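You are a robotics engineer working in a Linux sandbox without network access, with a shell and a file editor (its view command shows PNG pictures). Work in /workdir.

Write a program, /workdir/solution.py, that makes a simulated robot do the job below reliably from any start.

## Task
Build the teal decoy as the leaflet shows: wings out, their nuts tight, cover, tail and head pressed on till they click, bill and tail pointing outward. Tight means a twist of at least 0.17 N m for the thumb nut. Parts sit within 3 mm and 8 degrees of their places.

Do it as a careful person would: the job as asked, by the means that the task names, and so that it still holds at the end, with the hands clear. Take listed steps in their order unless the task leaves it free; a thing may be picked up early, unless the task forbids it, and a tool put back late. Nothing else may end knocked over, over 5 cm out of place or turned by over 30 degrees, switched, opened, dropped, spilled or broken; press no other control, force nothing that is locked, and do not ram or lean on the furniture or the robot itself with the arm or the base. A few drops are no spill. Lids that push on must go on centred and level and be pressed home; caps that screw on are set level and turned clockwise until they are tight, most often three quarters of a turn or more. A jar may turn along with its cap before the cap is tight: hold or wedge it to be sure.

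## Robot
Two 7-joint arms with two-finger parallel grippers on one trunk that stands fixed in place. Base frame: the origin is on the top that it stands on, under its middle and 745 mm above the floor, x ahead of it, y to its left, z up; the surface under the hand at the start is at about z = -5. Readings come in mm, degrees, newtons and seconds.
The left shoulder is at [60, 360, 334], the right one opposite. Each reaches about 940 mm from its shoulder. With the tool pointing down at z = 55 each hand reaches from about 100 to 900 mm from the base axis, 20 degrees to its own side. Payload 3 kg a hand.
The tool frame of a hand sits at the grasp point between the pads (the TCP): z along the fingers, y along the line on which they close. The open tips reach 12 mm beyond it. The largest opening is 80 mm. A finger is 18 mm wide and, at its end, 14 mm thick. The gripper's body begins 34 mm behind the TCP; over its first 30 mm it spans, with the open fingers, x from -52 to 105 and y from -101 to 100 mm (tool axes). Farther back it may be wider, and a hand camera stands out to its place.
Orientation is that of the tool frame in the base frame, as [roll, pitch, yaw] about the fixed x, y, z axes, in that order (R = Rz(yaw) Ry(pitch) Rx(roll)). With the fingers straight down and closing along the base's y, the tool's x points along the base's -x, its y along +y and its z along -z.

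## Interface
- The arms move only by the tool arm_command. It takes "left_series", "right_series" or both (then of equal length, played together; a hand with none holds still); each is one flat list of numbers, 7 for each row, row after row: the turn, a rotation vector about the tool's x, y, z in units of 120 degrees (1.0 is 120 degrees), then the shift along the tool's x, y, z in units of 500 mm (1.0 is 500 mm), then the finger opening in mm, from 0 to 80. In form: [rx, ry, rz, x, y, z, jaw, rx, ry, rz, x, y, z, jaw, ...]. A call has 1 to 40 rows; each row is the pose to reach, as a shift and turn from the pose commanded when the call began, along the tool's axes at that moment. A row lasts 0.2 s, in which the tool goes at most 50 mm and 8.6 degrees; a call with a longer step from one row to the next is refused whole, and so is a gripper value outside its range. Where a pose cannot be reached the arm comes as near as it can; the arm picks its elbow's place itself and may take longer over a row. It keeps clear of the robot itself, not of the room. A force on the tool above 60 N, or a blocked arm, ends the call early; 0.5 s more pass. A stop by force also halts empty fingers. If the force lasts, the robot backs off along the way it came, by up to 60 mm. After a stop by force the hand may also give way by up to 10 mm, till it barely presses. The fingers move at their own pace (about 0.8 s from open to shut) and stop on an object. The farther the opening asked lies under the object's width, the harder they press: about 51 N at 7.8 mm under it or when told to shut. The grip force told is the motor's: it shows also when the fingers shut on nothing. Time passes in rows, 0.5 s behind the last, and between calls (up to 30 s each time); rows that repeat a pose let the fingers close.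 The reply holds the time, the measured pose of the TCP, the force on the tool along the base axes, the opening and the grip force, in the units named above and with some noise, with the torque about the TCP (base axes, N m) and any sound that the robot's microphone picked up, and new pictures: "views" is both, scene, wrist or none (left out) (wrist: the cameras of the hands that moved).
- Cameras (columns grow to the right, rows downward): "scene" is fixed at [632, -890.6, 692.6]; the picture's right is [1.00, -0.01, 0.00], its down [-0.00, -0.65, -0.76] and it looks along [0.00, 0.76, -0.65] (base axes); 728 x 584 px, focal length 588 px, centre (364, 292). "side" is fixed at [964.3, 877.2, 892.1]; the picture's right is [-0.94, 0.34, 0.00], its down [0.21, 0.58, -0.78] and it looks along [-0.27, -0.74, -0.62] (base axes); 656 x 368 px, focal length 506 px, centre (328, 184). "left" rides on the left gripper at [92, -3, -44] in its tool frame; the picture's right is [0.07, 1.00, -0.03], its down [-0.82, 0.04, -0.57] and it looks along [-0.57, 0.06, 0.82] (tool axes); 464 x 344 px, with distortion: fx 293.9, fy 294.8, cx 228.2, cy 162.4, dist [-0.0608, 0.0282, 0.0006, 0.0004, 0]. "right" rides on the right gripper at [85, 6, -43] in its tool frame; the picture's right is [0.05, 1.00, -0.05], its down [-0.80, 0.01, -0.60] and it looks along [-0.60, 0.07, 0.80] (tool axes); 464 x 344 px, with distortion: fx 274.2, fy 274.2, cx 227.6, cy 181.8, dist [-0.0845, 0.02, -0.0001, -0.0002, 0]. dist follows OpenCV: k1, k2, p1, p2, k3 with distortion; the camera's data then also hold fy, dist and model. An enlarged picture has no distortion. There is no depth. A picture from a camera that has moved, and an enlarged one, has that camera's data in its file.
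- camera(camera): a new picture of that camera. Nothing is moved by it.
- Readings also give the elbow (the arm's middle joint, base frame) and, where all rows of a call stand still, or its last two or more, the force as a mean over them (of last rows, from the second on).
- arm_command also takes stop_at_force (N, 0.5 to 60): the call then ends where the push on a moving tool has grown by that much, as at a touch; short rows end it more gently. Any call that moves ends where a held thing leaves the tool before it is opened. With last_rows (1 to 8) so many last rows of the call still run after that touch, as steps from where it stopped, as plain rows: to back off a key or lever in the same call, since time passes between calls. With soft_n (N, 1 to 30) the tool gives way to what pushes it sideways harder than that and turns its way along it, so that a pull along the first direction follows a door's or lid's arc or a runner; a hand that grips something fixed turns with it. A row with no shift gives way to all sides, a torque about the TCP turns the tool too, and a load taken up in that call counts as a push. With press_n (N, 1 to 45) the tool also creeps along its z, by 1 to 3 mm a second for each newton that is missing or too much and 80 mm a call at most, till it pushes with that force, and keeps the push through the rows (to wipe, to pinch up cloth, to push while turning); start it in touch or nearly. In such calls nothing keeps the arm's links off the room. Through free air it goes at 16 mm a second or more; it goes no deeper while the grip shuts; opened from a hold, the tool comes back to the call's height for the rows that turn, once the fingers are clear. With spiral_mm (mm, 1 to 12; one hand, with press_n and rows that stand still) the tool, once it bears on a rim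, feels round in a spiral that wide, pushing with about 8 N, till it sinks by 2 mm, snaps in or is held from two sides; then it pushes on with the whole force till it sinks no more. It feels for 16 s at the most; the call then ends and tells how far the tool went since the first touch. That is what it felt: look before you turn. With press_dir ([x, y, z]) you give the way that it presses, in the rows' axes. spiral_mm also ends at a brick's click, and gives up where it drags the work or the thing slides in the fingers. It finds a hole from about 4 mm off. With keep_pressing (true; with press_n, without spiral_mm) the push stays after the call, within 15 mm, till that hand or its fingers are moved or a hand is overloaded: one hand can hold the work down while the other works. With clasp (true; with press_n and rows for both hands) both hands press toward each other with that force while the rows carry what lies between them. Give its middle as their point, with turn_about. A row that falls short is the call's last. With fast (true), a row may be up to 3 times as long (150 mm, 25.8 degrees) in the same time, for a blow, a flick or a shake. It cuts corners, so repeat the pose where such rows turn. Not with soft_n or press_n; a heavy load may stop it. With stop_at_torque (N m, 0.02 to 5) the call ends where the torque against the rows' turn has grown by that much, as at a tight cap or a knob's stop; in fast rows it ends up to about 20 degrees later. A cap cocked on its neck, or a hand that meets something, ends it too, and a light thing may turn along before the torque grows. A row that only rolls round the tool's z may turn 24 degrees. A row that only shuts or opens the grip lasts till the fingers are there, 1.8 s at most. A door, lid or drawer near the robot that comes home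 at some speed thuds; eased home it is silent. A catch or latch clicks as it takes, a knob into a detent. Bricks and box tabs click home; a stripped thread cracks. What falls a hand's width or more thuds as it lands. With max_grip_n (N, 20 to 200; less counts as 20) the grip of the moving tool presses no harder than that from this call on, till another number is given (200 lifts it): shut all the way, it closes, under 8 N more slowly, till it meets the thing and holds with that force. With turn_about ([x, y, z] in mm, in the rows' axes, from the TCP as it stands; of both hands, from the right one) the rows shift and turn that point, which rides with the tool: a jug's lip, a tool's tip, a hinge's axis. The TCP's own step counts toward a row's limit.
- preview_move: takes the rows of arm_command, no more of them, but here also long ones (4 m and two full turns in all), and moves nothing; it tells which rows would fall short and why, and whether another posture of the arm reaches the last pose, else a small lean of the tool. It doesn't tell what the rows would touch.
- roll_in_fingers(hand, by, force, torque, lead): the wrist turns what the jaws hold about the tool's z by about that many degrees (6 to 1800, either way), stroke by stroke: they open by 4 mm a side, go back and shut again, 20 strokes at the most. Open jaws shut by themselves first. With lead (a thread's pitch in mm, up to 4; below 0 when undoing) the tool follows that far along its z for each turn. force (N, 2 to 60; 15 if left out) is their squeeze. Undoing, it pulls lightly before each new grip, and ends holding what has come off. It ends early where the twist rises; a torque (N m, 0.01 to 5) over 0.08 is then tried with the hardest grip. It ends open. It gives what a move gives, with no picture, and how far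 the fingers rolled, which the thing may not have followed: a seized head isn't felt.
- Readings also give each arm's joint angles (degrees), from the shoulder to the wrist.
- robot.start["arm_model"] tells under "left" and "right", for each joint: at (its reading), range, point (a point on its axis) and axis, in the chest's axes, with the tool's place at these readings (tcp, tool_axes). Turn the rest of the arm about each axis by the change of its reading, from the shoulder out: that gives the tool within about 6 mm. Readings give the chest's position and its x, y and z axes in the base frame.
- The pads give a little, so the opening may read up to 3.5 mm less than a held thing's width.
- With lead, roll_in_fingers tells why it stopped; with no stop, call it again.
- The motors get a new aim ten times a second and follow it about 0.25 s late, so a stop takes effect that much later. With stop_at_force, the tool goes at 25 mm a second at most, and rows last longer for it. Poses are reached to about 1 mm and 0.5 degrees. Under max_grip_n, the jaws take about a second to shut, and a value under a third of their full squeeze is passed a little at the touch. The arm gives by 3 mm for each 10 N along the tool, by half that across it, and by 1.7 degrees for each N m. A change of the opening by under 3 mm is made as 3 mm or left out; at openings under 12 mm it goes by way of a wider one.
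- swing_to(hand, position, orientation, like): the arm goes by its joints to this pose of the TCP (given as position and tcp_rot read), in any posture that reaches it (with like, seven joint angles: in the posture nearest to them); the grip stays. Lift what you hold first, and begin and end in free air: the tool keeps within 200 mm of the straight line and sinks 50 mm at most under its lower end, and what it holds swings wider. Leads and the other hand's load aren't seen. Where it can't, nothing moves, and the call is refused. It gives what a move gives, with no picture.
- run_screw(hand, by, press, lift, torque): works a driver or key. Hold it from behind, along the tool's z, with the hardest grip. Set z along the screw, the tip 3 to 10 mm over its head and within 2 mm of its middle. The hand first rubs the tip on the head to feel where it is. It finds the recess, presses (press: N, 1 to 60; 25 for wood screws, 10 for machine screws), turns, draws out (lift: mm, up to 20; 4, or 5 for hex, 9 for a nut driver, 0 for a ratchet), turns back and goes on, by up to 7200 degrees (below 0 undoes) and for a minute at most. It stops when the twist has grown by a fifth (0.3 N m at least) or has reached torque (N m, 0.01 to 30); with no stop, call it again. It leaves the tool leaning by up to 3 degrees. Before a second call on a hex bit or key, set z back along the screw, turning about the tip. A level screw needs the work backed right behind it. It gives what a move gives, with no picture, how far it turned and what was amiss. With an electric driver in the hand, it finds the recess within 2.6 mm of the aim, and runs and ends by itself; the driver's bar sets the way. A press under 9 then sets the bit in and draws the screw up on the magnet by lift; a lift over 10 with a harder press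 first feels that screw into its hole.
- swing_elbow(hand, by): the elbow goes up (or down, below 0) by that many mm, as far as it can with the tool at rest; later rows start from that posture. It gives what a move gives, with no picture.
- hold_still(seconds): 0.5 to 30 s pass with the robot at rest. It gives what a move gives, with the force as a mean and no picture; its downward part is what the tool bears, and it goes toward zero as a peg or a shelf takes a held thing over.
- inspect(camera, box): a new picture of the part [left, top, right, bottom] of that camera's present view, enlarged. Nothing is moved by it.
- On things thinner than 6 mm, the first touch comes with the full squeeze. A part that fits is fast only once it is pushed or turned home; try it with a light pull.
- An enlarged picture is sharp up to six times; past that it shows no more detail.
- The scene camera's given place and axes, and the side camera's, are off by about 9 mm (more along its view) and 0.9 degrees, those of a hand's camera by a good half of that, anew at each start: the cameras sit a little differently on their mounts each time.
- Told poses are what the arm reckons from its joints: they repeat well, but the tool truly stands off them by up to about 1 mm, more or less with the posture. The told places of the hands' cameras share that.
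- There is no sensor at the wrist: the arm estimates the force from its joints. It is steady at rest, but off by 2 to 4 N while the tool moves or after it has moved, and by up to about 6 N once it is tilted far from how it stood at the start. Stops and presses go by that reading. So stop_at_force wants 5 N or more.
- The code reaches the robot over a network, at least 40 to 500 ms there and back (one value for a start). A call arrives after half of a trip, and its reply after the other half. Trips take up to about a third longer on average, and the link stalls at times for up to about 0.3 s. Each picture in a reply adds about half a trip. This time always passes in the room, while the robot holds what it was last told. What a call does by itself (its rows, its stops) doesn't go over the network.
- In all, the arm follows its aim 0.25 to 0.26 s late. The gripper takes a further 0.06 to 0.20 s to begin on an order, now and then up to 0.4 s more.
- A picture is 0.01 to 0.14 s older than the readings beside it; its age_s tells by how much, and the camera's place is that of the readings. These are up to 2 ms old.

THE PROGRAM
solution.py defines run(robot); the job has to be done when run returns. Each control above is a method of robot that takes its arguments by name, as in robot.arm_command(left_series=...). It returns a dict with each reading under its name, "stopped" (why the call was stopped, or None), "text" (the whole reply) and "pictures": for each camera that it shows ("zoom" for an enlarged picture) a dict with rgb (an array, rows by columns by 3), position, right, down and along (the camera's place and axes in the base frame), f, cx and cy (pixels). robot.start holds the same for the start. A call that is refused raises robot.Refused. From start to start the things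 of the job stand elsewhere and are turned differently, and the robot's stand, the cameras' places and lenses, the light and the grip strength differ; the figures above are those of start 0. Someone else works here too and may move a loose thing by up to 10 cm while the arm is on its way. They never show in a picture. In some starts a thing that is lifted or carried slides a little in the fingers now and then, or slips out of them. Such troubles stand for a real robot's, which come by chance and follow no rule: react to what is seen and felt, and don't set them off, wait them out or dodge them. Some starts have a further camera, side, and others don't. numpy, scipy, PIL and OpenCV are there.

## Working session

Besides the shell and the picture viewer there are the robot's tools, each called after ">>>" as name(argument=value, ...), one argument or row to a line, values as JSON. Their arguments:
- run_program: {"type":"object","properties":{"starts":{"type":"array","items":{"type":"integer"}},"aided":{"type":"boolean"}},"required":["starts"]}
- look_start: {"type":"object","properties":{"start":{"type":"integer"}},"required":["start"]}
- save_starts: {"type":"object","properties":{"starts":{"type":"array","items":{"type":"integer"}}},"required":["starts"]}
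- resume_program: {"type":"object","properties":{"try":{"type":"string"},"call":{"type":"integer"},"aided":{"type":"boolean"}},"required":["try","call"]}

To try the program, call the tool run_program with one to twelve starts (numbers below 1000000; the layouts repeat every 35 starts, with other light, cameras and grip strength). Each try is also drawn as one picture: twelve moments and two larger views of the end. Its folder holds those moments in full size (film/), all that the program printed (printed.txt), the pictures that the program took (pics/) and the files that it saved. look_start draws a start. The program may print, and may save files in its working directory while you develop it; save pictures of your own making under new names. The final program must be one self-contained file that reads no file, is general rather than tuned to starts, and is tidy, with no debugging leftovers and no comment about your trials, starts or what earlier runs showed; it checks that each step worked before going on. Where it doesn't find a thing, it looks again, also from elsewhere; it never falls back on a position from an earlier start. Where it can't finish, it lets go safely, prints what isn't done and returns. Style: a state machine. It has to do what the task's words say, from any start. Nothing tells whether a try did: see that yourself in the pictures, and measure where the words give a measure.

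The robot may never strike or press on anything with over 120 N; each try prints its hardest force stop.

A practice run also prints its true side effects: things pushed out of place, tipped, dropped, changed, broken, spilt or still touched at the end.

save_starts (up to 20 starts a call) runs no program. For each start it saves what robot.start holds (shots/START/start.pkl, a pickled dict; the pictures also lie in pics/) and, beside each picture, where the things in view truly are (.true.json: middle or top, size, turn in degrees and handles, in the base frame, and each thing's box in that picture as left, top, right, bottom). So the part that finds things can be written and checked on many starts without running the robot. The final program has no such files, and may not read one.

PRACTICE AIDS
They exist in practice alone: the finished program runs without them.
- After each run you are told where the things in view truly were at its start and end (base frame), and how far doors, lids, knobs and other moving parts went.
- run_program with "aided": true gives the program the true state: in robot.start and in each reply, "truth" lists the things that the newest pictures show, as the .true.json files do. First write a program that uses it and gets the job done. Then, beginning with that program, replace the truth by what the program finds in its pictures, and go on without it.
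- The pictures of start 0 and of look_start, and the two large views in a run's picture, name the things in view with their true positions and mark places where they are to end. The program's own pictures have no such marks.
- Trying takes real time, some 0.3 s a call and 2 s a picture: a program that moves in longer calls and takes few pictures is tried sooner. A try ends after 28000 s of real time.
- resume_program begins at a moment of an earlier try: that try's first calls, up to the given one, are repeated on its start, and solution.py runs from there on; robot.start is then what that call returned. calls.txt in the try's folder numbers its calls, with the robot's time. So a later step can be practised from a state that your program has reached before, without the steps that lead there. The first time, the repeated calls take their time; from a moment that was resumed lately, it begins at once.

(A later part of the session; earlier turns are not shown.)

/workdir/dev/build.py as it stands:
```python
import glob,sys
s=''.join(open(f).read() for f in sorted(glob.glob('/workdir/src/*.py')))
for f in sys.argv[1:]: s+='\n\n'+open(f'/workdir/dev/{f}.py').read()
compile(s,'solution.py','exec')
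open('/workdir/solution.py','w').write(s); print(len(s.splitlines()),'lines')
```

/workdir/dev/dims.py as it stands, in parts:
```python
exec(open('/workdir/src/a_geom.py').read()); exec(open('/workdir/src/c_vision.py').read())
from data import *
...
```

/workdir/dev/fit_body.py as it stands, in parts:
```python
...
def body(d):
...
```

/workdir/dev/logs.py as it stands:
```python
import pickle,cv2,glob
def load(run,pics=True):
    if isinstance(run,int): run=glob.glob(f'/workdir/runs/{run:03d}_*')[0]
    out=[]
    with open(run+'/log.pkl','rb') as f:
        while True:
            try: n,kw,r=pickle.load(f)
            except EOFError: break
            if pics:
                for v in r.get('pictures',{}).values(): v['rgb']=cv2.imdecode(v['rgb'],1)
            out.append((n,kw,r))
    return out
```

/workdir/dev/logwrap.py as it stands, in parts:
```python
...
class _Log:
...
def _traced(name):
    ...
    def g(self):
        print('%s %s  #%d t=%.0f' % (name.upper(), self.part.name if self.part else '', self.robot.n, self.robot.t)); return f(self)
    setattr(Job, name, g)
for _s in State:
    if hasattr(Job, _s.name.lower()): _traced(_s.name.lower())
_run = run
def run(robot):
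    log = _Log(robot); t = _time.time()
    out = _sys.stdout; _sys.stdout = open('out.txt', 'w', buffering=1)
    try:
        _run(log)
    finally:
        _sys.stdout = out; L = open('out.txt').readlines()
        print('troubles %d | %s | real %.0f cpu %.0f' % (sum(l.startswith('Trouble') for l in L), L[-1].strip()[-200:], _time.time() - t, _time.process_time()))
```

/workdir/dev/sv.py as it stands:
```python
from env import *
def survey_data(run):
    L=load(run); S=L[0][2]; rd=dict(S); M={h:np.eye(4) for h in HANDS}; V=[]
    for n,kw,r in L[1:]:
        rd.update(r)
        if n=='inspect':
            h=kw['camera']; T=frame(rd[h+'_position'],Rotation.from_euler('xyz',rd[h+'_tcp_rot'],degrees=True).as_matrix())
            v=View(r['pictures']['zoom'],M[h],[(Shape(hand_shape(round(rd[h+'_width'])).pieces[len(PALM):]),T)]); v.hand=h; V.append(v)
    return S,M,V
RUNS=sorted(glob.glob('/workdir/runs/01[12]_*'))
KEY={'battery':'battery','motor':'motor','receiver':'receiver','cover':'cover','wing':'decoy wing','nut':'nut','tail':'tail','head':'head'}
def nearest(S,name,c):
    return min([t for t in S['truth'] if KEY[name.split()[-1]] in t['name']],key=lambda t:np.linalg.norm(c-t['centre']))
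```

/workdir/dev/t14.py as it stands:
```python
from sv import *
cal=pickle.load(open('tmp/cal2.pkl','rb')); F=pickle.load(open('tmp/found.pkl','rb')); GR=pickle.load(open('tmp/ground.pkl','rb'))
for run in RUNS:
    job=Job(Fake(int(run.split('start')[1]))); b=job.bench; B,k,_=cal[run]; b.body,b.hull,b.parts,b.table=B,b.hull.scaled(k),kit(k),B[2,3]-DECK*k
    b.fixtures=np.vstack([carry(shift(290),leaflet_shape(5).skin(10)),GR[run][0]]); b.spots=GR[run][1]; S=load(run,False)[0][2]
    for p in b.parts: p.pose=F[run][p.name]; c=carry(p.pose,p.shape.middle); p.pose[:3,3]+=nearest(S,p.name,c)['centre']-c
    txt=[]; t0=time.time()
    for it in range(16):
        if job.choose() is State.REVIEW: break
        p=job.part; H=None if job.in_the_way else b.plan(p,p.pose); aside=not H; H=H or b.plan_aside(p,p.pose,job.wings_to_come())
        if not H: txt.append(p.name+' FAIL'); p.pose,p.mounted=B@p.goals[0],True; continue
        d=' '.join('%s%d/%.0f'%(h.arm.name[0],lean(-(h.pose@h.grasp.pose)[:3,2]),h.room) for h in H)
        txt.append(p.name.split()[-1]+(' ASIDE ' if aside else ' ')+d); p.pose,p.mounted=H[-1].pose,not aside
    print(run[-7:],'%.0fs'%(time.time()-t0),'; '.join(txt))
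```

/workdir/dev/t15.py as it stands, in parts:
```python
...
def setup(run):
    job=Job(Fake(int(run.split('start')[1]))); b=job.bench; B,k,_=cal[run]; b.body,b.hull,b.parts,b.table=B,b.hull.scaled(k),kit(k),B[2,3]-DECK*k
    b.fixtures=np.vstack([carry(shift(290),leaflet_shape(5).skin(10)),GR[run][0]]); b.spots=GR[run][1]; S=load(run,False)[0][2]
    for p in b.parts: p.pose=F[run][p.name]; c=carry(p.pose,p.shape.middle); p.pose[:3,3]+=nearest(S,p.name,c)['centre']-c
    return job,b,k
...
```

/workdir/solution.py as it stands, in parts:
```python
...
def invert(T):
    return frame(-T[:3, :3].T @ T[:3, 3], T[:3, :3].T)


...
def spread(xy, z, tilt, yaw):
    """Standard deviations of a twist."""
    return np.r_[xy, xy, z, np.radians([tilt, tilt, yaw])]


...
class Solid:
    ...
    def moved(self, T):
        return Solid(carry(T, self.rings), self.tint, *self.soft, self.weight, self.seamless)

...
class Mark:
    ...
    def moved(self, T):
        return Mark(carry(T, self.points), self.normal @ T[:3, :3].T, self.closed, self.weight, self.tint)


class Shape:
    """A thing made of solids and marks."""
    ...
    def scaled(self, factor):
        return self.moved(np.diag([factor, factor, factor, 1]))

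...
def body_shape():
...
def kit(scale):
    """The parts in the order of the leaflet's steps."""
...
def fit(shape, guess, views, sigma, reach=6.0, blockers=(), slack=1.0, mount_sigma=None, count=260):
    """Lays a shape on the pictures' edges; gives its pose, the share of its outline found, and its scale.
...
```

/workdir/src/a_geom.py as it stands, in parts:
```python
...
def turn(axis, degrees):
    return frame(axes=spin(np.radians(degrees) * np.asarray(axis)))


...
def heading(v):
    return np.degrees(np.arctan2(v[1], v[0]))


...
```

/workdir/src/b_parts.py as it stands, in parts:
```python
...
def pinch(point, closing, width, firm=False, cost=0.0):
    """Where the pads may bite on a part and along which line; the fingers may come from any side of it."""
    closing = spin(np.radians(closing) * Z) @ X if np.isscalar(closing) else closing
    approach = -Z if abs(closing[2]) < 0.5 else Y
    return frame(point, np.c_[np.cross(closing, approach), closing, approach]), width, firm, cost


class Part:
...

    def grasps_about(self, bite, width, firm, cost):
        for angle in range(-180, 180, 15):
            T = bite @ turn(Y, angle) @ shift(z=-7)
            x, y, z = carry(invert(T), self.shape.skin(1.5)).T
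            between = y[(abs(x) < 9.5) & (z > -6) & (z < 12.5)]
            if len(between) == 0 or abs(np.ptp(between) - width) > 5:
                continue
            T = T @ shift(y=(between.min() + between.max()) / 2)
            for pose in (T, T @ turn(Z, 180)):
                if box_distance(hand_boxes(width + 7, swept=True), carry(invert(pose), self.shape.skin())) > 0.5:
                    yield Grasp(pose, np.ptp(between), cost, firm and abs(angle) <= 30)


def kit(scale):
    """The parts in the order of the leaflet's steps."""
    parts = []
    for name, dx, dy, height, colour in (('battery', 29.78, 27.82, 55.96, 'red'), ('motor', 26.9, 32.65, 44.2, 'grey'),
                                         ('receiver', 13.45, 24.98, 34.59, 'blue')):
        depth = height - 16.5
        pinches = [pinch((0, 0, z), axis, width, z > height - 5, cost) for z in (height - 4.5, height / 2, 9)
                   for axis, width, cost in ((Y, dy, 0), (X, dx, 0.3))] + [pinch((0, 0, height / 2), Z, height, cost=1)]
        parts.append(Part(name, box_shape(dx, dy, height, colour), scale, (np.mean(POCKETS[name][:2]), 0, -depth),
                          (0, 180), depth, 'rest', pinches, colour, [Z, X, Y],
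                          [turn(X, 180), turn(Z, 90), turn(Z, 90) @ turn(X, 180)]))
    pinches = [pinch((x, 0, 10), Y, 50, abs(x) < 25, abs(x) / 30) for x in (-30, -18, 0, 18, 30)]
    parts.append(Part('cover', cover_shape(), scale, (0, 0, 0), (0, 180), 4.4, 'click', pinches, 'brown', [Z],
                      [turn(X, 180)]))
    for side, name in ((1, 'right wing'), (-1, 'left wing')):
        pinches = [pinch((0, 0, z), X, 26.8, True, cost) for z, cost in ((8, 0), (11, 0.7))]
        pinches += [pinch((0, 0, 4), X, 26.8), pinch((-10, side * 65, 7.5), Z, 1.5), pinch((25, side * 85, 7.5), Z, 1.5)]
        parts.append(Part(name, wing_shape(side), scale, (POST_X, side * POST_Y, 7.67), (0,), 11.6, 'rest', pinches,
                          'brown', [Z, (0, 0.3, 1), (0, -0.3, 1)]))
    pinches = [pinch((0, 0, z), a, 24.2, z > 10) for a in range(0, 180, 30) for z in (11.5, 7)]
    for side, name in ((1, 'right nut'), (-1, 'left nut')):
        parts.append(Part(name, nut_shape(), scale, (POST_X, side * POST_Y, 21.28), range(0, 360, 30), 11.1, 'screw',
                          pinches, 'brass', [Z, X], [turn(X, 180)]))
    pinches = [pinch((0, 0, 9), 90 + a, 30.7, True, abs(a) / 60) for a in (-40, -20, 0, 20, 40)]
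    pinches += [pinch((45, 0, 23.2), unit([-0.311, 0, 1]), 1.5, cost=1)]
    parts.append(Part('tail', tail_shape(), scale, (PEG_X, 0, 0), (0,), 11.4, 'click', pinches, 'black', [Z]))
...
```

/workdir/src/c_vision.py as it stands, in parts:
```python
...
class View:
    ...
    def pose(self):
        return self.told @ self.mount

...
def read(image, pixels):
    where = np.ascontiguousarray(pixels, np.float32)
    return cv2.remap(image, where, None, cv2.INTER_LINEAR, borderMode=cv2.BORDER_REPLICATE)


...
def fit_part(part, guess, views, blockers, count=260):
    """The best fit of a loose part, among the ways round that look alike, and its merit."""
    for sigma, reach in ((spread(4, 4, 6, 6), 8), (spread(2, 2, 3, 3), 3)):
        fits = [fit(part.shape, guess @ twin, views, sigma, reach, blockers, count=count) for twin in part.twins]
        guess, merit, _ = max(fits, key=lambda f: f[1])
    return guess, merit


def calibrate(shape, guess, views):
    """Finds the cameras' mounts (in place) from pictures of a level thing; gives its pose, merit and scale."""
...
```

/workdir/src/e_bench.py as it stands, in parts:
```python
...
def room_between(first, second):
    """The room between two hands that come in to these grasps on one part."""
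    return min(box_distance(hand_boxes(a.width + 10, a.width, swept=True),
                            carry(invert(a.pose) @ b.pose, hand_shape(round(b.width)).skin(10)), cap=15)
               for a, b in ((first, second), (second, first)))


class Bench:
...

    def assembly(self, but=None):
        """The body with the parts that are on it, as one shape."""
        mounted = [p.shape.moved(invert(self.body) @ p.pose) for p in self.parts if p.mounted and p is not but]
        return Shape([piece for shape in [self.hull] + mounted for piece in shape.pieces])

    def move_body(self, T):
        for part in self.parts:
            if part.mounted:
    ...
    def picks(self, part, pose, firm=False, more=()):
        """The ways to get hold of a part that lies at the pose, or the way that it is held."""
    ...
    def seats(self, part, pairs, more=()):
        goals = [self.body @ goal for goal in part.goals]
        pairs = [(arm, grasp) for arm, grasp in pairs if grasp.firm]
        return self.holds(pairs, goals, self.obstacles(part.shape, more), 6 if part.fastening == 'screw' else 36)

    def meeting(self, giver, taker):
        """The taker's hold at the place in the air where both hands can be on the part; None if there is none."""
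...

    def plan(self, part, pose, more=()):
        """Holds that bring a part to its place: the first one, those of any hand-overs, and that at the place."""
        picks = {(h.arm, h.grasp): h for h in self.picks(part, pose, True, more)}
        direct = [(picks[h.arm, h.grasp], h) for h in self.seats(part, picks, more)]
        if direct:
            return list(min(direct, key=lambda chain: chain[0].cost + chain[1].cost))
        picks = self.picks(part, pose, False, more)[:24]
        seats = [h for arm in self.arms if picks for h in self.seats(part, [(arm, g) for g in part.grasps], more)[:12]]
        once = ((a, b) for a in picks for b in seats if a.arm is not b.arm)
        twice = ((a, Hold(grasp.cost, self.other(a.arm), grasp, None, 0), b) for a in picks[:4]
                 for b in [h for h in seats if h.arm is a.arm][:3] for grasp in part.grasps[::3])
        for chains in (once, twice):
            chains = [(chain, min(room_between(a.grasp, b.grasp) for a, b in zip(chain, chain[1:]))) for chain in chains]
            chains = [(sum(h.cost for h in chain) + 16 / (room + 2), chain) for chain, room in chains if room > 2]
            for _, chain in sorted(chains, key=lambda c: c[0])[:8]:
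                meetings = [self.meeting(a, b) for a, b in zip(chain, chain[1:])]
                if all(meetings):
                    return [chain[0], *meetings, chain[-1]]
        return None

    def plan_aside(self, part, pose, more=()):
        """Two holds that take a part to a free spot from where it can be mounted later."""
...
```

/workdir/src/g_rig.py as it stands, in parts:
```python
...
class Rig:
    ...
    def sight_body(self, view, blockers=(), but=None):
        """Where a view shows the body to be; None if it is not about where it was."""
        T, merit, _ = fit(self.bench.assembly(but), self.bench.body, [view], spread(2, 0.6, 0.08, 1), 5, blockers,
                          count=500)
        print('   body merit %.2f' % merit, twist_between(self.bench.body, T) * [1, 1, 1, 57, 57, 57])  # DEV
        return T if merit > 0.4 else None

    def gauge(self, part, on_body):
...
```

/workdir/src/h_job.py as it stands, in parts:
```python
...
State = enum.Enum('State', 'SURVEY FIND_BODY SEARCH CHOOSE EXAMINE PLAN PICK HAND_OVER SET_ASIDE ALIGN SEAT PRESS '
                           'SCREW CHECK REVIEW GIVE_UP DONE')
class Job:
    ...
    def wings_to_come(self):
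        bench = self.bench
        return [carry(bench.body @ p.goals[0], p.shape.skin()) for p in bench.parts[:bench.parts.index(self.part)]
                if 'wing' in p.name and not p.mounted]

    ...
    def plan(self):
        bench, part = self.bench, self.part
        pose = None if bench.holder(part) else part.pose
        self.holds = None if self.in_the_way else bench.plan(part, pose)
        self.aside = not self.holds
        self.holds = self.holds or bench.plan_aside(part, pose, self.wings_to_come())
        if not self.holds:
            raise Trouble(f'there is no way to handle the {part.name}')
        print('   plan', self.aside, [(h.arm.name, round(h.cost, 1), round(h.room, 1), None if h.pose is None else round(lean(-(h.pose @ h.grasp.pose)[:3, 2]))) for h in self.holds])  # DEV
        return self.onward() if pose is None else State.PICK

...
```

View /workdir/tmp/w.png

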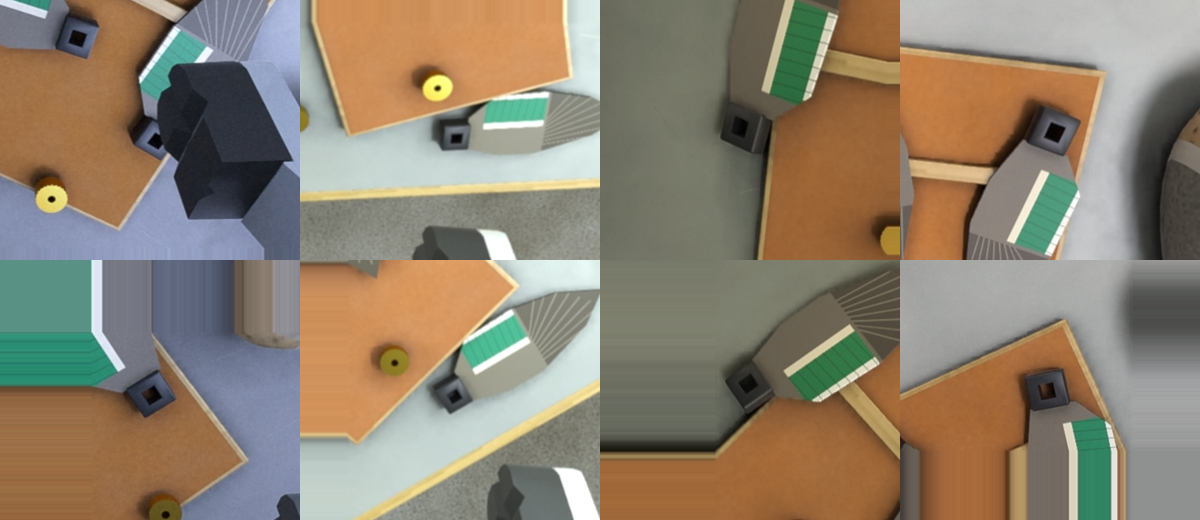

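```bash
cd /workdir && python3 - <<'E'
import re
p='src/b_parts.py'; s=open(p).read()
s=s.replace("""        depth = height - 16.5
        pinches = [pinch((0, 0, z), axis, width, z > height - 5, cost) for z in (height - 4.5, height / 2, 9)
                   for axis, width, cost in ((Y, dy, 0), (X, dx, 0.3))] + [pinch((0, 0, height / 2), Z, height, cost=1)]
""","""        depth = height - 17.1
        pinches = [pinch((0, 0, z), axis, width, z > height - 5, cost) for z in (height - 4.5, height / 2, 9)
                   for axis, width, cost in ((Y, dy, 0), (X, dx, 0.3))]
        pinches += [pinch((0, 0, height - 2.5), Y, dy, True, 0.5), pinch((0, 0, height / 2), Z, height, cost=1)]
""")
s=s.replace("""        pinches = [pinch((0, 0, z), X, 26.8, True, cost) for z, cost in ((8, 0), (11, 0.7))]
        pinches += [pinch((0, 0, 4), X, 26.8), pinch((-10, side * 65, 7.5), Z, 1.5), pinch((25, side * 85, 7.5), Z, 1.5)]
""","""        pinches = [pinch((0, 0, z), X, 26.8, z > 5, cost) for z, cost in ((4, 0), (8, 0), (11, 0.7), (13, 2))]
        pinches += [pinch((x, 0, 14.1), Y, 24.5, cost=2 + abs(x) / 5) for x in (-5, 0, 5)]
        pinches += [pinch((x, side * y, 7.5), Z, 1.5) for x, y in ((-10, 65), (25, 85))]
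""")
s=s.replace("""    def grasps_about(self""","""    def squared(self, pose):
        \"\"\"The same pose; a nut on its rim is turned about its axis so that one of its pinches is level.\"\"\"
        on_rim = self.fastening == 'screw' and abs(pose[2, 2]) < 0.98
        return pose @ turn(Z, heading(pose[2]) + 90) if on_rim else pose

    def grasps_about(self""")
open(p,'w').write(s)
p='src/c_vision.py'; s=open(p).read()
s=s.replace("""    return guess, merit


def calibrate""","""    return part.squared(guess), merit


def calibrate""")
open(p,'w').write(s)
p='dev/t14.py'; s=open(p).read()
s=s.replace("p.pose=F[run][p.name];","p.pose=p.squared(F[run][p.name]);").replace("for run in RUNS:","for run in [r for r in RUNS if len(sys.argv)<2 or r.split('start')[1] in sys.argv[1:]]:")
open(p,'w').write(s)
E
(python3 dev/t14.py 2 12 14 > tmp/a.txt & python3 dev/t14.py 30 4 7 > tmp/b.txt; wait; cat tmp/a.txt tmp/b.txt)
```

```text
_start2 8s battery l0/10 r65/0 l75/3 l0/3; motor l1/31 l0/1; receiver l0/27 l0/3; cover l1/7 l0/4; wing r26/2 r14/4; wing r0/5 r0/4; nut r3/6 r0/7; nut r2/7 r0/7; tail l0/7 l0/4; head l18/5 r58/25 r0/25
start12 9s battery l0/25 l0/3; motor l1/21 l0/3; receiver l0/16 l0/3; cover l14/4 l14/3; left nut FAIL; wing r5/4 r0/4; wing r0/10 l39/0 r65/1 r0/1; nut r0/6 r0/5; tail l14/1 l14/2; head l0/36 l0/26
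start14 8s battery l0/40 l0/2; motor l1/26 l0/1; receiver l1/1 r39/5 r0/5; cover l0/7 l0/4; wing l15/3 l15/4; wing r2/9 l39/0 r65/4 r0/4; nut r2/9 r0/5; nut r1/7 r0/5; tail l1/5 l0/4; head l11/15 r72/25 r0/25
start30 6s battery l0/37 l0/2; motor l1/34 l0/2; receiver l0/21 r90/5 r0/5; cover l2/4 l0/4; wing r0/4 r0/3; wing l0/5 l0/3; nut r2/8 r0/4; nut r2/8 r0/4; tail l0/5 l0/4; head l7/11 r62/24 r0/24
_start4 5s battery l0/40 l0/2; motor l1/25 l0/1; receiver l14/6 r58/5 r0/5; cover l0/7 l0/4; wing r21/2 r0/8; wing l0/4 l0/4; nut r2/7 r0/6; nut r1/7 r0/6; tail l0/6 l0/4; head r0/10 r0/25
_start7 10s battery l0/40 l0/3; motor l0/37 l0/3; receiver l1/21 r90/3 r0/3; cover r8/5 r0/4; wing r1/5 r0/3; wing r2/12 l39/0 r52/3 r0/3; nut r2/7 r0/5; nut r1/2 l90/6 l0/6; tail r1/5 r0/4; head l11/13 r58/26 r0/26
```

```bash
cd /workdir && cat > dev/t17.py <<'E'
from t15 import *
run=[r for r in RUNS if r.endswith('start12')][0]; job,b,k=setup(run)
for p in b.parts:
    if p.name=='left nut': break
    if 'wing' not in p.name: p.pose,p.mounted=b.body@p.goals[0],True
p.pose=p.squared(p.pose); print(p.pose)
P=b.picks(p,p.pose); Sx=b.seats(p,[(b.arms[0],g) for g in p.grasps])
for a in P:
    r=[room_between(a.grasp,s.grasp) for s in Sx]; j=int(np.argmax(r))
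    print(a.arm.name,a.grasp.pose[:3,3],a.grasp.pose[:3,2],a.grasp.pose[:3,0],'room %.1f'%a.room,'between %.1f'%r[j],j, b.meeting(a,Sx[j]) is not None)
E
python3 dev/t17.py
```

```text
[[  -0.99    0.      0.12  737.08]
 [  -0.12   -0.     -0.99 -312.64]
 [   0.     -1.      0.     12.  ]
 [   0.      0.      0.      1.  ]]
right [ 0.   -7.    7.19] [ 0.  1. -0.] [0. 0. 1.] room 6.7 between 0.0 0 True
right [ 0.   -7.   11.81] [ 0.  1. -0.] [0. 0. 1.] room 6.7 between 0.0 0 True
right [ 0.   -7.   11.81] [ 0.  1. -0.] [ 0. -0. -1.] room 6.7 between 0.0 0 True
right [ 0.   -7.    7.19] [ 0.  1. -0.] [ 0. -0. -1.] room 6.7 between 0.0 0 True
right [ 0.   -6.76  5.38] [0.   0.97 0.26] [ 0.   -0.26  0.97] room 4.6 between 0.0 0 True
right [ 0.   -6.76 10.  ] [0.   0.97 0.26] [ 0.   -0.26  0.97] room 4.6 between 0.0 0 True
right [ 0.   -6.76  9.  ] [ 0.    0.97 -0.26] [0.   0.26 0.97] room 4.6 between 0.0 0 True
right [ 0.   -6.76 13.62] [ 0.    0.97 -0.26] [0.   0.26 0.97] room 4.6 between 0.0 0 True
right [ 0.   -6.76 13.62] [ 0.    0.97 -0.26] [ 0.   -0.26 -0.97] room 4.6 between 0.0 0 True
right [ 0.   -6.76  9.  ] [ 0.    0.97 -0.26] [ 0.   -0.26 -0.97] room 4.6 between 0.0 0 True
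right [ 0.   -6.06  3.69] [0.   0.87 0.5 ] [ 0.   -0.5   0.87] room 2.9 between 0.0 0 True
right [ 0.   -6.06  8.31] [0.   0.87 0.5 ] [ 0.   -0.5   0.87] room 2.9 between 0.0 0 True
right [ 0.   -6.06 15.31] [ 0.    0.87 -0.5 ] [ 0.   -0.5  -0.87] room 2.9 between 0.0 0 True
right [ 0.   -6.06 10.69] [ 0.    0.87 -0.5 ] [ 0.   -0.5  -0.87] room 2.9 between 0.0 0 True
right [ 0.   -4.95 16.76] [ 0.    0.71 -0.71] [ 0.   -0.71 -0.71] room 1.8 between 0.0 0 True
right [ 0.   -4.95 12.14] [ 0.    0.71 -0.71] [ 0.   -0.71 -0.71] room 1.8 between 0.0 0 True
```

```bash
cd /workdir && python3 - <<'E'
import sys; sys.path.insert(0,'dev')
from logs import load
L=load('runs/013_start20',False)
print([k for k in L[155][2] if not k.startswith(('left','right'))], L[155][2].get('heard'), L[155][2].get('sound'))
print(L[155][2]['text'])
p='src/e_bench.py'; s=open(p).read()
s=s.replace('''    def assembly(self, but=None):
        """The body with the parts that are on it, as one shape."""
        mounted = [p.shape.moved(invert(self.body) @ p.pose) for p in self.parts if p.mounted and p is not but]
        return Shape([piece for shape in [self.hull] + mounted for piece in shape.pieces])
''','''    def assembly(self, but=None):
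        """The body with the parts that sit on it without play, as one shape; and the other parts on it."""
        mounted = [p for p in self.parts if p.mounted and p is not but]
        shapes = [p.shape.moved(invert(self.body) @ p.pose) for p in mounted if 'wing' not in p.name]
        return (Shape([piece for shape in [self.hull] + shapes for piece in shape.pieces]),
                [(p.shape, p.pose) for p in mounted if 'wing' in p.name])
''')
s=s.replace("def plan(self, part, pose, more=()):","def plan(self, part, pose, more=(), handovers=1):").replace("for chains in (once, twice):","for chains in (once, twice)[:handovers]:")
open(p,'w').write(s)
p='src/g_rig.py'; s=open(p).read()
s=s.replace('''        T, merit, _ = fit(self.bench.assembly(but), self.bench.body, [view], spread(2, 0.6, 0.08, 1), 5, blockers,
                          count=500)
''','''        shape, wings = self.bench.assembly(but)
        T, merit, _ = fit(shape, self.bench.body, [view], spread(2, 0.6, 0.08, 1), 5, [*blockers, *wings], count=700)
''').replace("return T if merit > 0.4 else None","return T if merit > 0.3 else None")
open(p,'w').write(s)
p='src/h_job.py'; s=open(p).read()
s=s.replace('''        self.holds = None if self.in_the_way else bench.plan(part, pose)
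        self.aside = not self.holds
        self.holds = self.holds or bench.plan_aside(part, pose, self.wings_to_come())
''','''        direct = None if self.in_the_way else bench.plan(part, pose)
        self.aside = not direct and bench.plan_aside(part, pose, self.wings_to_come())
        self.holds = direct or self.aside or bench.plan(part, pose, handovers=2)
''')
s=s.replace('''* [1, 1, 1, 57, 57, 57])  # DEV
        return State.CHOOSE''','''* [1, 1, 1, 57, 57, 57])  # DEV
        part.pose = T
        return State.CHOOSE''')
open(p,'w').write(s)
p='dev/logwrap.py'; s=open(p).read()
s=s.replace('''self.robot.n, self.robot.t)); return f(self)''','''self.robot.n, self.robot.t))
        b = self.bench
        if name == 'choose':
            _pickle.dump(dict(model={k: b.arms[0].readings[k] for k in ('arm_model', 'chest position', 'chest axes')}, mounts=[a.mount for a in b.arms], body=b.body, table=b.table, scale=b.hull.radius / body_shape().radius,
                parts=[(p.pose, p.mounted) for p in b.parts], fixtures=b.fixtures, spots=b.spots, leaflet=self.leaflet, n=self.robot.n), open('state_%d.pkl' % self.robot.n, 'wb'))
        if name == 'survey' and _RESUME:
            R = _RESUME; b.body, b.table, b.hull, b.parts, b.fixtures, b.spots, self.leaflet = R['body'], R['table'], b.hull.scaled(R['scale']), kit(R['scale']), R['fixtures'], R['spots'], R['leaflet']
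            for a, m in zip(b.arms, R['mounts']): a.mount[:] = m
            for p, (T, m) in zip(b.parts, R['parts']): p.pose, p.mounted = T, m
            return State.CHOOSE
        return f(self)''')
s=s.replace('''    log = _Log(robot); t''','''    log = _Log(robot)
    if _RESUME: log.start = {**_RESUME['model'], **robot.start}; log.n = _RESUME['n']
    t''')
open(p,'w').write(s)
open('dev/build.py','w').write('''import glob,sys,base64,zlib
s=''.join(open(f).read() for f in sorted(glob.glob('/workdir/src/*.py')))
A=sys.argv[1:]
if not A: s=''.join(l for l in s.splitlines(True) if not l.rstrip().endswith('# DEV'))
else:
    st=[a for a in A if a.endswith('.pkl')]
    s+='\\n\\nimport pickle, base64, zlib\\n_RESUME = '+('pickle.loads(zlib.decompress(base64.b64decode(%r)))'%base64.b64encode(zlib.compress(open(st[0],'rb').read())) if st else 'None')+'\\n'
    for f in A:
        if f not in st: s+='\\n\\n'+open(f'/workdir/dev/{f}.py').read()
compile(s,'solution.py','exec')
open('/workdir/solution.py','w').write(s); print(len(s.splitlines()),'lines')
''')
E
python3 dev/build.py logwrap
```

```text
['stopped', 'text', 'time_s', 'chest position', 'chest axes', 'heard', 'truth', 'pictures'] snap None
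time_s: 387.6
left_position: [624.2, 71.1, 73.5]
left_tcp_rot: [179.4, 0.2, 95.6]
left_ft_force: [-16.1, 9.0, 29.4]
left_mean force: [-15.41, 8.16, 28.44]
left_wrist_torque: [0.28, 0.0, -0.18]
left_width: 50.2
left_finger_force: 48.7
left_joint angles: [16.0, 36.5, 11.4, 108.0, -11.8, 36.1, -49.6]
left_elbow: [299.1, 274.0, 539.7]
right_position: [663.9, -146.7, 239.1]
right_tcp_rot: [178.6, 28.7, -84.0]
right_ft_force: [0.2, 0.7, 0.4]
right_mean force: [0.13, 0.68, 0.42]
right_wrist_torque: [0.0, -0.17, -0.02]
right_width: 80.1
right_finger_force: 0.0
right_joint angles: [5.1, 21.4, 9.0, 106.3, 31.7, 54.7, -102.1]
right_elbow: [248.9, -330.0, 599.1]
left joints allow a turn about the tool's z of: [180.0, -210.0]
chest position: [-0.3, -0.0, 334.0]
chest axes: [[1.0, 0.0, 0.0006], [0.0, 1.0, 0.0001], [-0.0006, -0.0001, 1.0]]
heard: snap
1591 lines
```

>>> run_program(
  starts=[20,14,7,4],
  aided=true,
)

```text
start 20: the program ran to its end; ended at 1147 s after 333 calls; force stops 0; side effects: none; picture: runs/014_start20/film.png
truly, at the start (base frame, mm): teal decoy body middle [627.0, 53.0, 39.0], turned 95.0 degrees; decoy battery pack middle [628.0, 327.0, 31.0], turned 179.0 degrees; wing motor middle [580.0, 450.0, 25.0], turned 132.0 degrees; remote receiver middle [575.0, 258.0, 20.0], turned 143.0 degrees; decoy wing middle [527.0, -234.0, 8.0], turned -74.0 degrees; decoy wing middle [680.0, -153.0, 2.0], turned -71.0 degrees; back cover middle [529.0, 367.0, 14.0], turned -99.0 degrees; thumb nut middle [640.0, -277.0, 9.0], turned 164.0 degrees; thumb nut middle [536.0, -163.0, 9.0], turned -125.0 degrees; decoy tail middle [427.0, 435.0, 18.0], turned 18.0 degrees; decoy head middle [433.0, 259.0, 19.0], turned -55.0 degrees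; orange parts board middle [526.0, 358.0, -4.0], turned 87.0 degrees; wing board middle [567.0, -196.0, -2.0], turned 84.0 degrees; decoy leaflet middle [194.0, -8.0, 123.0], turned 91.0 degrees
truly, at the end (base frame, mm): teal decoy body middle [628.0, 51.0, 39.0], turned 95.0 degrees; decoy battery pack middle [630.0, 23.0, 44.0], turned 95.0 degrees; wing motor middle [627.0, 59.0, 50.0], turned 95.0 degrees; remote receiver middle [625.0, 89.0, 55.0], turned 95.0 degrees; decoy wing middle [511.0, 41.0, 70.0], turned 95.0 degrees; decoy wing middle [745.0, 60.0, 70.0], turned 95.0 degrees; back cover middle [628.0, 52.0, 67.0], turned -85.0 degrees; thumb nut middle [672.0, 47.0, 84.0], turned -58.0 degrees; thumb nut middle [584.0, 39.0, 84.0], turned 32.0 degrees; decoy tail middle [617.0, 163.0, 71.0], turned 97.0 degrees; decoy head middle [637.0, -54.0, 87.0], turned 95.0 degrees; orange t-shirt middle [445.0, 711.0, 18.0], its own corners (two of the hem, then the upper outer ends) [[506.0, 590.0, -8.0], [450.0, 811.0, -9.0], [354.0, 695.0, -6.0], [412.0, 630.0, -9.0]], the middle of its top edge [365.0, 727.0, 3.0], 18% lying open; orange parts board middle [526.0, 358.0, -4.0], turned 87.0 degrees
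troubles 0 | REVIEW head  #330 t=1133 | real 1213 cpu 63

start 14: the program ran to its end; ended at 1078 s after 357 calls; force stops 0; side effects: none; picture: runs/014_start14/film.png
truly, at the start (base frame, mm): teal decoy body middle [493.0, 81.0, 41.0], turned -106.0 degrees; decoy battery pack middle [625.0, 495.0, 33.0], turned -122.0 degrees; wing motor middle [670.0, 287.0, 15.0], turned -27.0 degrees; remote receiver middle [708.0, 422.0, -1.0], turned 96.0 degrees; decoy wing middle [508.0, -136.0, 13.0], turned -88.0 degrees; decoy wing middle [711.0, -62.0, -3.0], turned -178.0 degrees; back cover middle [555.0, 392.0, 17.0], turned -74.0 degrees; thumb nut middle [702.0, -279.0, 0.0], turned -35.0 degrees; thumb nut middle [662.0, -161.0, 13.0], turned 162.0 degrees; decoy tail middle [427.0, 443.0, 20.0], turned 159.0 degrees; decoy head middle [486.0, 331.0, 24.0], turned 86.0 degrees; wing board middle [569.0, -173.0, 2.0], turned 107.0 degrees; orange parts board middle [545.0, 403.0, -1.0], turned 100.0 degrees
truly, at the end (base frame, mm): teal decoy body middle [498.0, 77.0, 41.0], turned -108.0 degrees; decoy battery pack middle [506.0, 102.0, 45.0], turned 72.0 degrees; wing motor middle [495.0, 68.0, 51.0], turned -108.0 degrees; remote receiver middle [487.0, 41.0, 56.0], turned 72.0 degrees; decoy wing middle [607.0, 41.0, 70.0], turned -108.0 degrees; decoy wing middle [389.0, 112.0, 70.0], turned -108.0 degrees; back cover middle [498.0, 76.0, 68.0], turned 72.0 degrees; thumb nut middle [459.0, 97.0, 84.0], turned 36.0 degrees; thumb nut middle [542.0, 71.0, 84.0], turned -152.0 degrees; decoy tail middle [464.0, -28.0, 72.0], turned -109.0 degrees; decoy head middle [530.0, 176.0, 91.0], turned -108.0 degrees; orange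 parts board middle [545.0, 403.0, -1.0], turned 100.0 degrees; orange t-shirt middle [476.0, 764.0, 20.0], its own corners (two of the hem, then the upper outer ends) [[532.0, 641.0, -6.0], [484.0, 864.0, -6.0], [384.0, 751.0, -4.0], [439.0, 684.0, -6.0]], the middle of its top edge [396.0, 782.0, 5.0], 18% lying open
troubles 0 | REVIEW head  #354 t=1063 | real 1144 cpu 64

start 7: the program ran to its end; ended at 176 s after 71 calls; force stops 0; side effects: none; picture: runs/014_start7/film.png
truly, at the start (base frame, mm): teal decoy body middle [602.0, -20.0, 44.0], turned 19.0 degrees; decoy battery pack middle [629.0, 192.0, 35.0], turned 80.0 degrees; wing motor middle [675.0, 326.0, 29.0], turned 118.0 degrees; remote receiver middle [581.0, 355.0, 25.0], turned 165.0 degrees; decoy wing middle [546.0, -305.0, 15.0], turned -80.0 degrees; decoy wing middle [573.0, -199.0, 14.0], turned 70.0 degrees; back cover middle [514.0, 144.0, 14.0], turned 11.0 degrees; thumb nut middle [754.0, -247.0, 3.0], turned 166.0 degrees; thumb nut middle [666.0, -297.0, 15.0], turned -1.0 degrees; decoy tail middle [456.0, 312.0, 22.0], turned 58.0 degrees; decoy head middle [467.0, 236.0, 25.0], turned -17.0 degrees; orange parts board middle [548.0, 269.0, 1.0], turned 80.0 degrees; wing board middle [583.0, -268.0, 5.0], turned 83.0 degrees
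truly, at the end (base frame, mm): teal decoy body middle [602.0, -20.0, 44.0], turned 19.0 degrees; decoy battery pack middle [690.0, 203.0, 17.0], turned 165.0 degrees; wing motor middle [675.0, 326.0, 29.0], turned 118.0 degrees; remote receiver middle [581.0, 355.0, 25.0], turned 165.0 degrees; decoy wing middle [546.0, -305.0, 15.0], turned -80.0 degrees; decoy wing middle [573.0, -199.0, 14.0], turned 70.0 degrees; back cover middle [514.0, 144.0, 14.0], turned 11.0 degrees; thumb nut middle [754.0, -247.0, 3.0], turned 166.0 degrees; thumb nut middle [666.0, -297.0, 15.0], turned -1.0 degrees; decoy tail middle [456.0, 312.0, 22.0], turned 58.0 degrees; decoy head middle [467.0, 236.0, 25.0], turned -17.0 degrees; orange parts board middle [548.0, 269.0, 1.0], turned 80.0 degrees; wing board middle [583.0, -268.0, 5.0], turned 83.0 degrees
troubles 1 | GIVE_UP battery  #71 t=176 | real 184 cpu 41

start 4: the program ran to its end; ended at 1148 s after 346 calls; force stops 0; side effects: none; picture: runs/014_start4/film.png
truly, at the start (base frame, mm): teal decoy body middle [501.0, 40.0, 45.0], turned -44.0 degrees; decoy battery pack middle [693.0, 247.0, 37.0], turned -31.0 degrees; wing motor middle [618.0, 388.0, 32.0], turned 81.0 degrees; remote receiver middle [745.0, 326.0, 10.0], turned 104.0 degrees; decoy wing middle [392.0, -356.0, 13.0], turned 69.0 degrees; decoy wing middle [451.0, -212.0, 15.0], turned 77.0 degrees; back cover middle [596.0, 323.0, 21.0], turned 14.0 degrees; thumb nut middle [620.0, -220.0, 15.0], turned -139.0 degrees; thumb nut middle [529.0, -286.0, 15.0], turned -89.0 degrees; decoy tail middle [483.0, 351.0, 24.0], turned 116.0 degrees; decoy head middle [553.0, 236.0, 41.0], turned -172.0 degrees; orange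 parts board middle [586.0, 305.0, 3.0], turned 96.0 degrees; wing board middle [488.0, -273.0, 5.0], turned 79.0 degrees
truly, at the end (base frame, mm): teal decoy body middle [500.0, 39.0, 45.0], turned -43.0 degrees; decoy battery pack middle [480.0, 57.0, 50.0], turned -43.0 degrees; wing motor middle [507.0, 33.0, 56.0], turned 137.0 degrees; remote receiver middle [528.0, 13.0, 61.0], turned 137.0 degrees; decoy wing middle [579.0, 122.0, 75.0], turned -43.0 degrees; decoy wing middle [421.0, -45.0, 75.0], turned -44.0 degrees; back cover middle [501.0, 38.0, 72.0], turned -43.0 degrees; thumb nut middle [524.0, 76.0, 89.0], turned -138.0 degrees; thumb nut middle [465.0, 12.0, 89.0], turned -101.0 degrees; decoy tail middle [581.0, -37.0, 76.0], turned -44.0 degrees; decoy head middle [425.0, 110.0, 92.0], turned -43.0 degrees; orange t-shirt middle [556.0, 684.0, 24.0], its own corners (two of the hem, then the upper outer ends) [[595.0, 555.0, -1.0], [577.0, 782.0, -2.0], [463.0, 683.0, 1.0], [509.0, 609.0, -2.0]], the middle of its top edge [480.0, 713.0, 10.0], 18% lying open; orange parts board middle [586.0, 305.0, 3.0], turned 96.0 degrees; wing board middle [488.0, -273.0, 5.0], turned 79.0 degrees
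truly, parts that move: brown card box front wall turns from 90 (shut) to 0 (open) degrees: -0 at the start, -0 to -0 on the way, -0 at the end; brown card box wall top turns from 90 (shut) to 0 (open) degrees: -0 at the start, -0 to -0 on the way, -0 at the end; brown card box inner wall turns from 90 (shut) to 0 (open) degrees: -0 at the start, -0 to -0 on the way, -0 at the end
troubles 0 | REVIEW head  #343 t=1131 | real 1133 cpu 65
```

```bash
cd /workdir && sed -n '/^ALIGN right nut/,$p' runs/014_start20/out.txt | grep -v "stopped in row.*as was asked\|^CHOOSE\|^EXAM\|^PLAN" | cut -c1-380; tail -12 runs/014_start7/out.txt
```

```text
ALIGN right nut  #221 t=538
   body merit 0.50 [-0.52 -0.78  0.33 -0.    0.    0.07]
   body merit 0.55 [-1.35  0.74  0.    0.01  0.01  0.22]
   held merit 0.55 0.54 [ 0.41 -0.02 -0.61  0.15 -0.12  0.  ]
SEAT right nut  #227 t=555
   short 6.2 [-0.9 -0.2  2. ] [ 0.01 -0.02  0.03] [0.12 0.33 6.15]
      [229 roll_in_fingers] fingers rolled: 1080.0 | strokes: 7
   roll [0.4 1.9 0.1] [ 0.12 -0.07  4.75] 37.6
      [230 roll_in_fingers] fingers rolled: 900.0 | strokes: 6
   roll [0.3 0.5 0.1] [ 1.22 -0.27  4.45] 37.4
      [231 roll_in_fingers] fingers rolled: 448.0 | strokes: 5 | stopped: the twist at the wrist rose to the torque asked for
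   roll [ 0.1  1.2 -0.7] [ 0.42 -0.37  4.65] 37.2
CHECK right nut  #233 t=736
   body merit 0.50 [-1.31  1.35 -0.18  0.01  0.01  0.88]
   body merit 0.57 [-0.53  0.51 -0.51  0.01 -0.    1.15]
   check 0.69 [ 0.81  0.11  0.1  -0.32 -0.27  0.23]
   examined 0.78 [ 639.25 -278.45    8.75] 0.2
   plan False [('right', 0.7, 7.4, 0), ('right', 0.9, 4.8, 0)]
PICK left nut  #239 t=747
   last look 0.81 [-0.06 -0.46  0.17 -0.03 -0.04  0.1 ]
   took 23.1 24.65415413878655 [0.3 0.7 1.9] (0.3652712463341787, 0.34717365964004687)
ALIGN left nut  #245 t=759
   body merit 0.46 [-0.5  -0.36 -0.44  0.04 -0.    1.  ]
   body merit 0.57 [-1.13  0.13  0.23 -0.02 -0.    0.94]
   held merit 0.59 0.59 [-0.06  0.56  0.07  0.01 -0.17  0.01]
SEAT left nut  #251 t=778
   short 6.4 [-1.8  0.5  2.1] [-0.05 -0.16 -0.07] [ 0.18 -0.03  6.41]
      [253 roll_in_fingers] fingers rolled: 1050.0 | strokes: 7
   roll [0.  2.3 0.9] [1.18 0.07 5.71] 37.4
      [254 roll_in_fingers] fingers rolled: 890.0 | strokes: 6
   roll [ 1.  -0.2  1.4] [ 0.78 -0.73  4.11] 37.4
      [255 roll_in_fingers] fingers rolled: 900.0 | strokes: 7
   roll [-1.1  0.7 -0.4] [ 0.78 -1.53  3.41] 37.2
CHECK left nut  #257 t=979
   body merit 0.61 [ 0.15 -1.57  0.4  -0.03  0.01 -2.2 ]
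   body merit 0.42 [-0.18 -0.6   0.24 -0.01 -0.   -1.9 ]
   check 0.62 [-1.8  -0.38  0.68  0.18  0.28  0.3 ]
   examined 0.71 [426.75 434.46  18.39] 0.2
   plan False [('left', 1.5, 6.9, 0), ('left', 0.9, 4.2, 0)]
PICK tail  #263 t=990
   last look 0.67 [-0.13  0.1   0.19 -0.01  0.11 -0.02]
   took 30.6 31.354233057154005 [-0.7  0.3 -1.1] (0.35170182928010946, 0.1264563725305073)
ALIGN tail  #269 t=1004
   body merit 0.32 [ 1.51  0.43  0.03  0.   -0.   -0.2 ]
   body merit 0.41 [ 1.58 -2.04 -0.17  0.05 -0.   -1.99]
   held merit 0.55 0.55 [ 0.19 -0.67 -0.33 -0.06  0.64  0.5 ]
SEAT tail  #276 t=1025
   short 10.4 [-2.1  1.6  0.7] [-0.14 -0.47 -0.03] [ 0.56 -0.19 10.37]
   press [-1.3  1.1  3.9] [ 0.06 -0.09 10.37] 30.6
   press [-1.6 -0.1  0.4] [-0.34  0.01  5.87] 30.6
   press [-1.6  1.3  1.2] [-0.24  0.11  2.97] 30.6
   press [-1.2  1.5  4.6] [0.06 0.01 2.57] 30.6
   press [-0.6  0.5  9.1] [ 0.26 -0.39  2.17] 30.6
   press [-3.1  1.7 15.2] [ 0.46 -0.39  1.97] 30.6
      [284 arm_command] heard: snap
   press [-5.5  1.8 17.2] [ 0.06 -0.29  1.17] 30.6
   press [-9.8  2.1 24.3] [ 0.06 -0.29  1.07] 30.6
CHECK tail  #288 t=1044
   body merit 0.49 [-0.58 -0.22  0.13  0.   -0.    0.35]
   body merit 0.45 [-0.29 -1.84  0.01  0.03 -0.   -0.88]
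   check 0.64 [-0.66 -1.15  0.51 -0.01  0.14  0.61]
   examined 0.66 [432.56 258.26  19.36] 108.5
   plan False [('left', 0.9, 12.9, 13), ('right', 0.3, 25.9, 64), ('right', 0.3, 25.9, 0)]
PICK head  #295 t=1060
   last look 0.73 [-0.04 -0.15  0.12  0.12 -0.1  -0.04]
   took 37.0 38.404366935137844 [-1.8 -0.4 -2.4] (0.4632581951123365, 0.47326522067677257)
HAND_OVER head  #301 t=1071
   held merit 0.70 0.70 [ 2.54 -0.34 -0.07 -0.74 -0.61 -1.22]
   took 34.1 37.6669892895518 [ 0.4 -2.5  1.3] (0.7480142620507643, 0.46188402724681366)
ALIGN head  #311 t=1098
   body merit 0.45 [-0.42 -0.86 -0.08  0.    0.01 -1.28]
   body merit 0.44 [-1.78 -0.8  -0.06 -0.    0.02 -1.25]
   held merit 0.59 0.60 [-0.58 -0.73  0.31  0.55 -0.21  0.26]
SEAT head  #316 t=1114
   short 7.9 [-0.3  1.8  0. ] [-0.1   0.01  0.02] [0.09 0.02 7.89]
   press [-2.2  0.4  3.6] [0.19 0.12 7.89] 34.1
   press [-3.6 -0.3  7.5] [0.29 0.12 7.79] 34.1
   press [-4.8 -0.6  8.8] [0.19 0.12 5.89] 34.1
   press [-6.2 -1.7 12.5] [0.29 0.22 5.49] 34.1
   press [-7.7 -2.6 16.2] [0.39 0.22 4.49] 34.1
   press [-7.5 -2.6 19.2] [0.49 0.02 4.09] 34.1
   press [-6.7 -3.  18.3] [0.39 0.12 1.69] 34.1
      [325 arm_command] heard: snap
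   press [-7.6 -3.4 20.4] [ 0.39  0.02 -0.01] 34.1
CHECK head  #328 t=1133
   body merit 0.43 [-1.25 -0.04  0.07 -0.01  0.02  0.29]
   body merit 0.43 [-0.25 -1.04  0.1   0.    0.    0.21]
   check 0.54 [ 0.98  0.49  0.39  0.37 -0.28  0.05]
REVIEW head  #330 t=1133
CHOOSE   #60 t=121
EXAMINE battery  #60 t=121
   examined 0.82 [628.53 192.14  34.8 ] 0.1
PLAN battery  #64 t=161
   plan False [('left', 0.3, 40.0, 0), ('left', 1.7, 1.6, 0)]
PICK battery  #64 t=161
   last look 0.84 [0.11 0.13 0.04 0.02 0.1  0.05]
   took 27.3 27.754166437033224 [0.1 0.3 2.2] (0.5083859086602512, 0.44309981392309394)
ALIGN battery  #70 t=175
      [71 arm_command] heard: thud | stopped in row 5 (left hand): the held thing left the tool; the commanded pose is now the measured one
Trouble: the left arm was stopped: stopped in row 5 (left hand): the held thing left the tool; the commanded pose is now the measured one
GIVE_UP battery  #71 t=176
```

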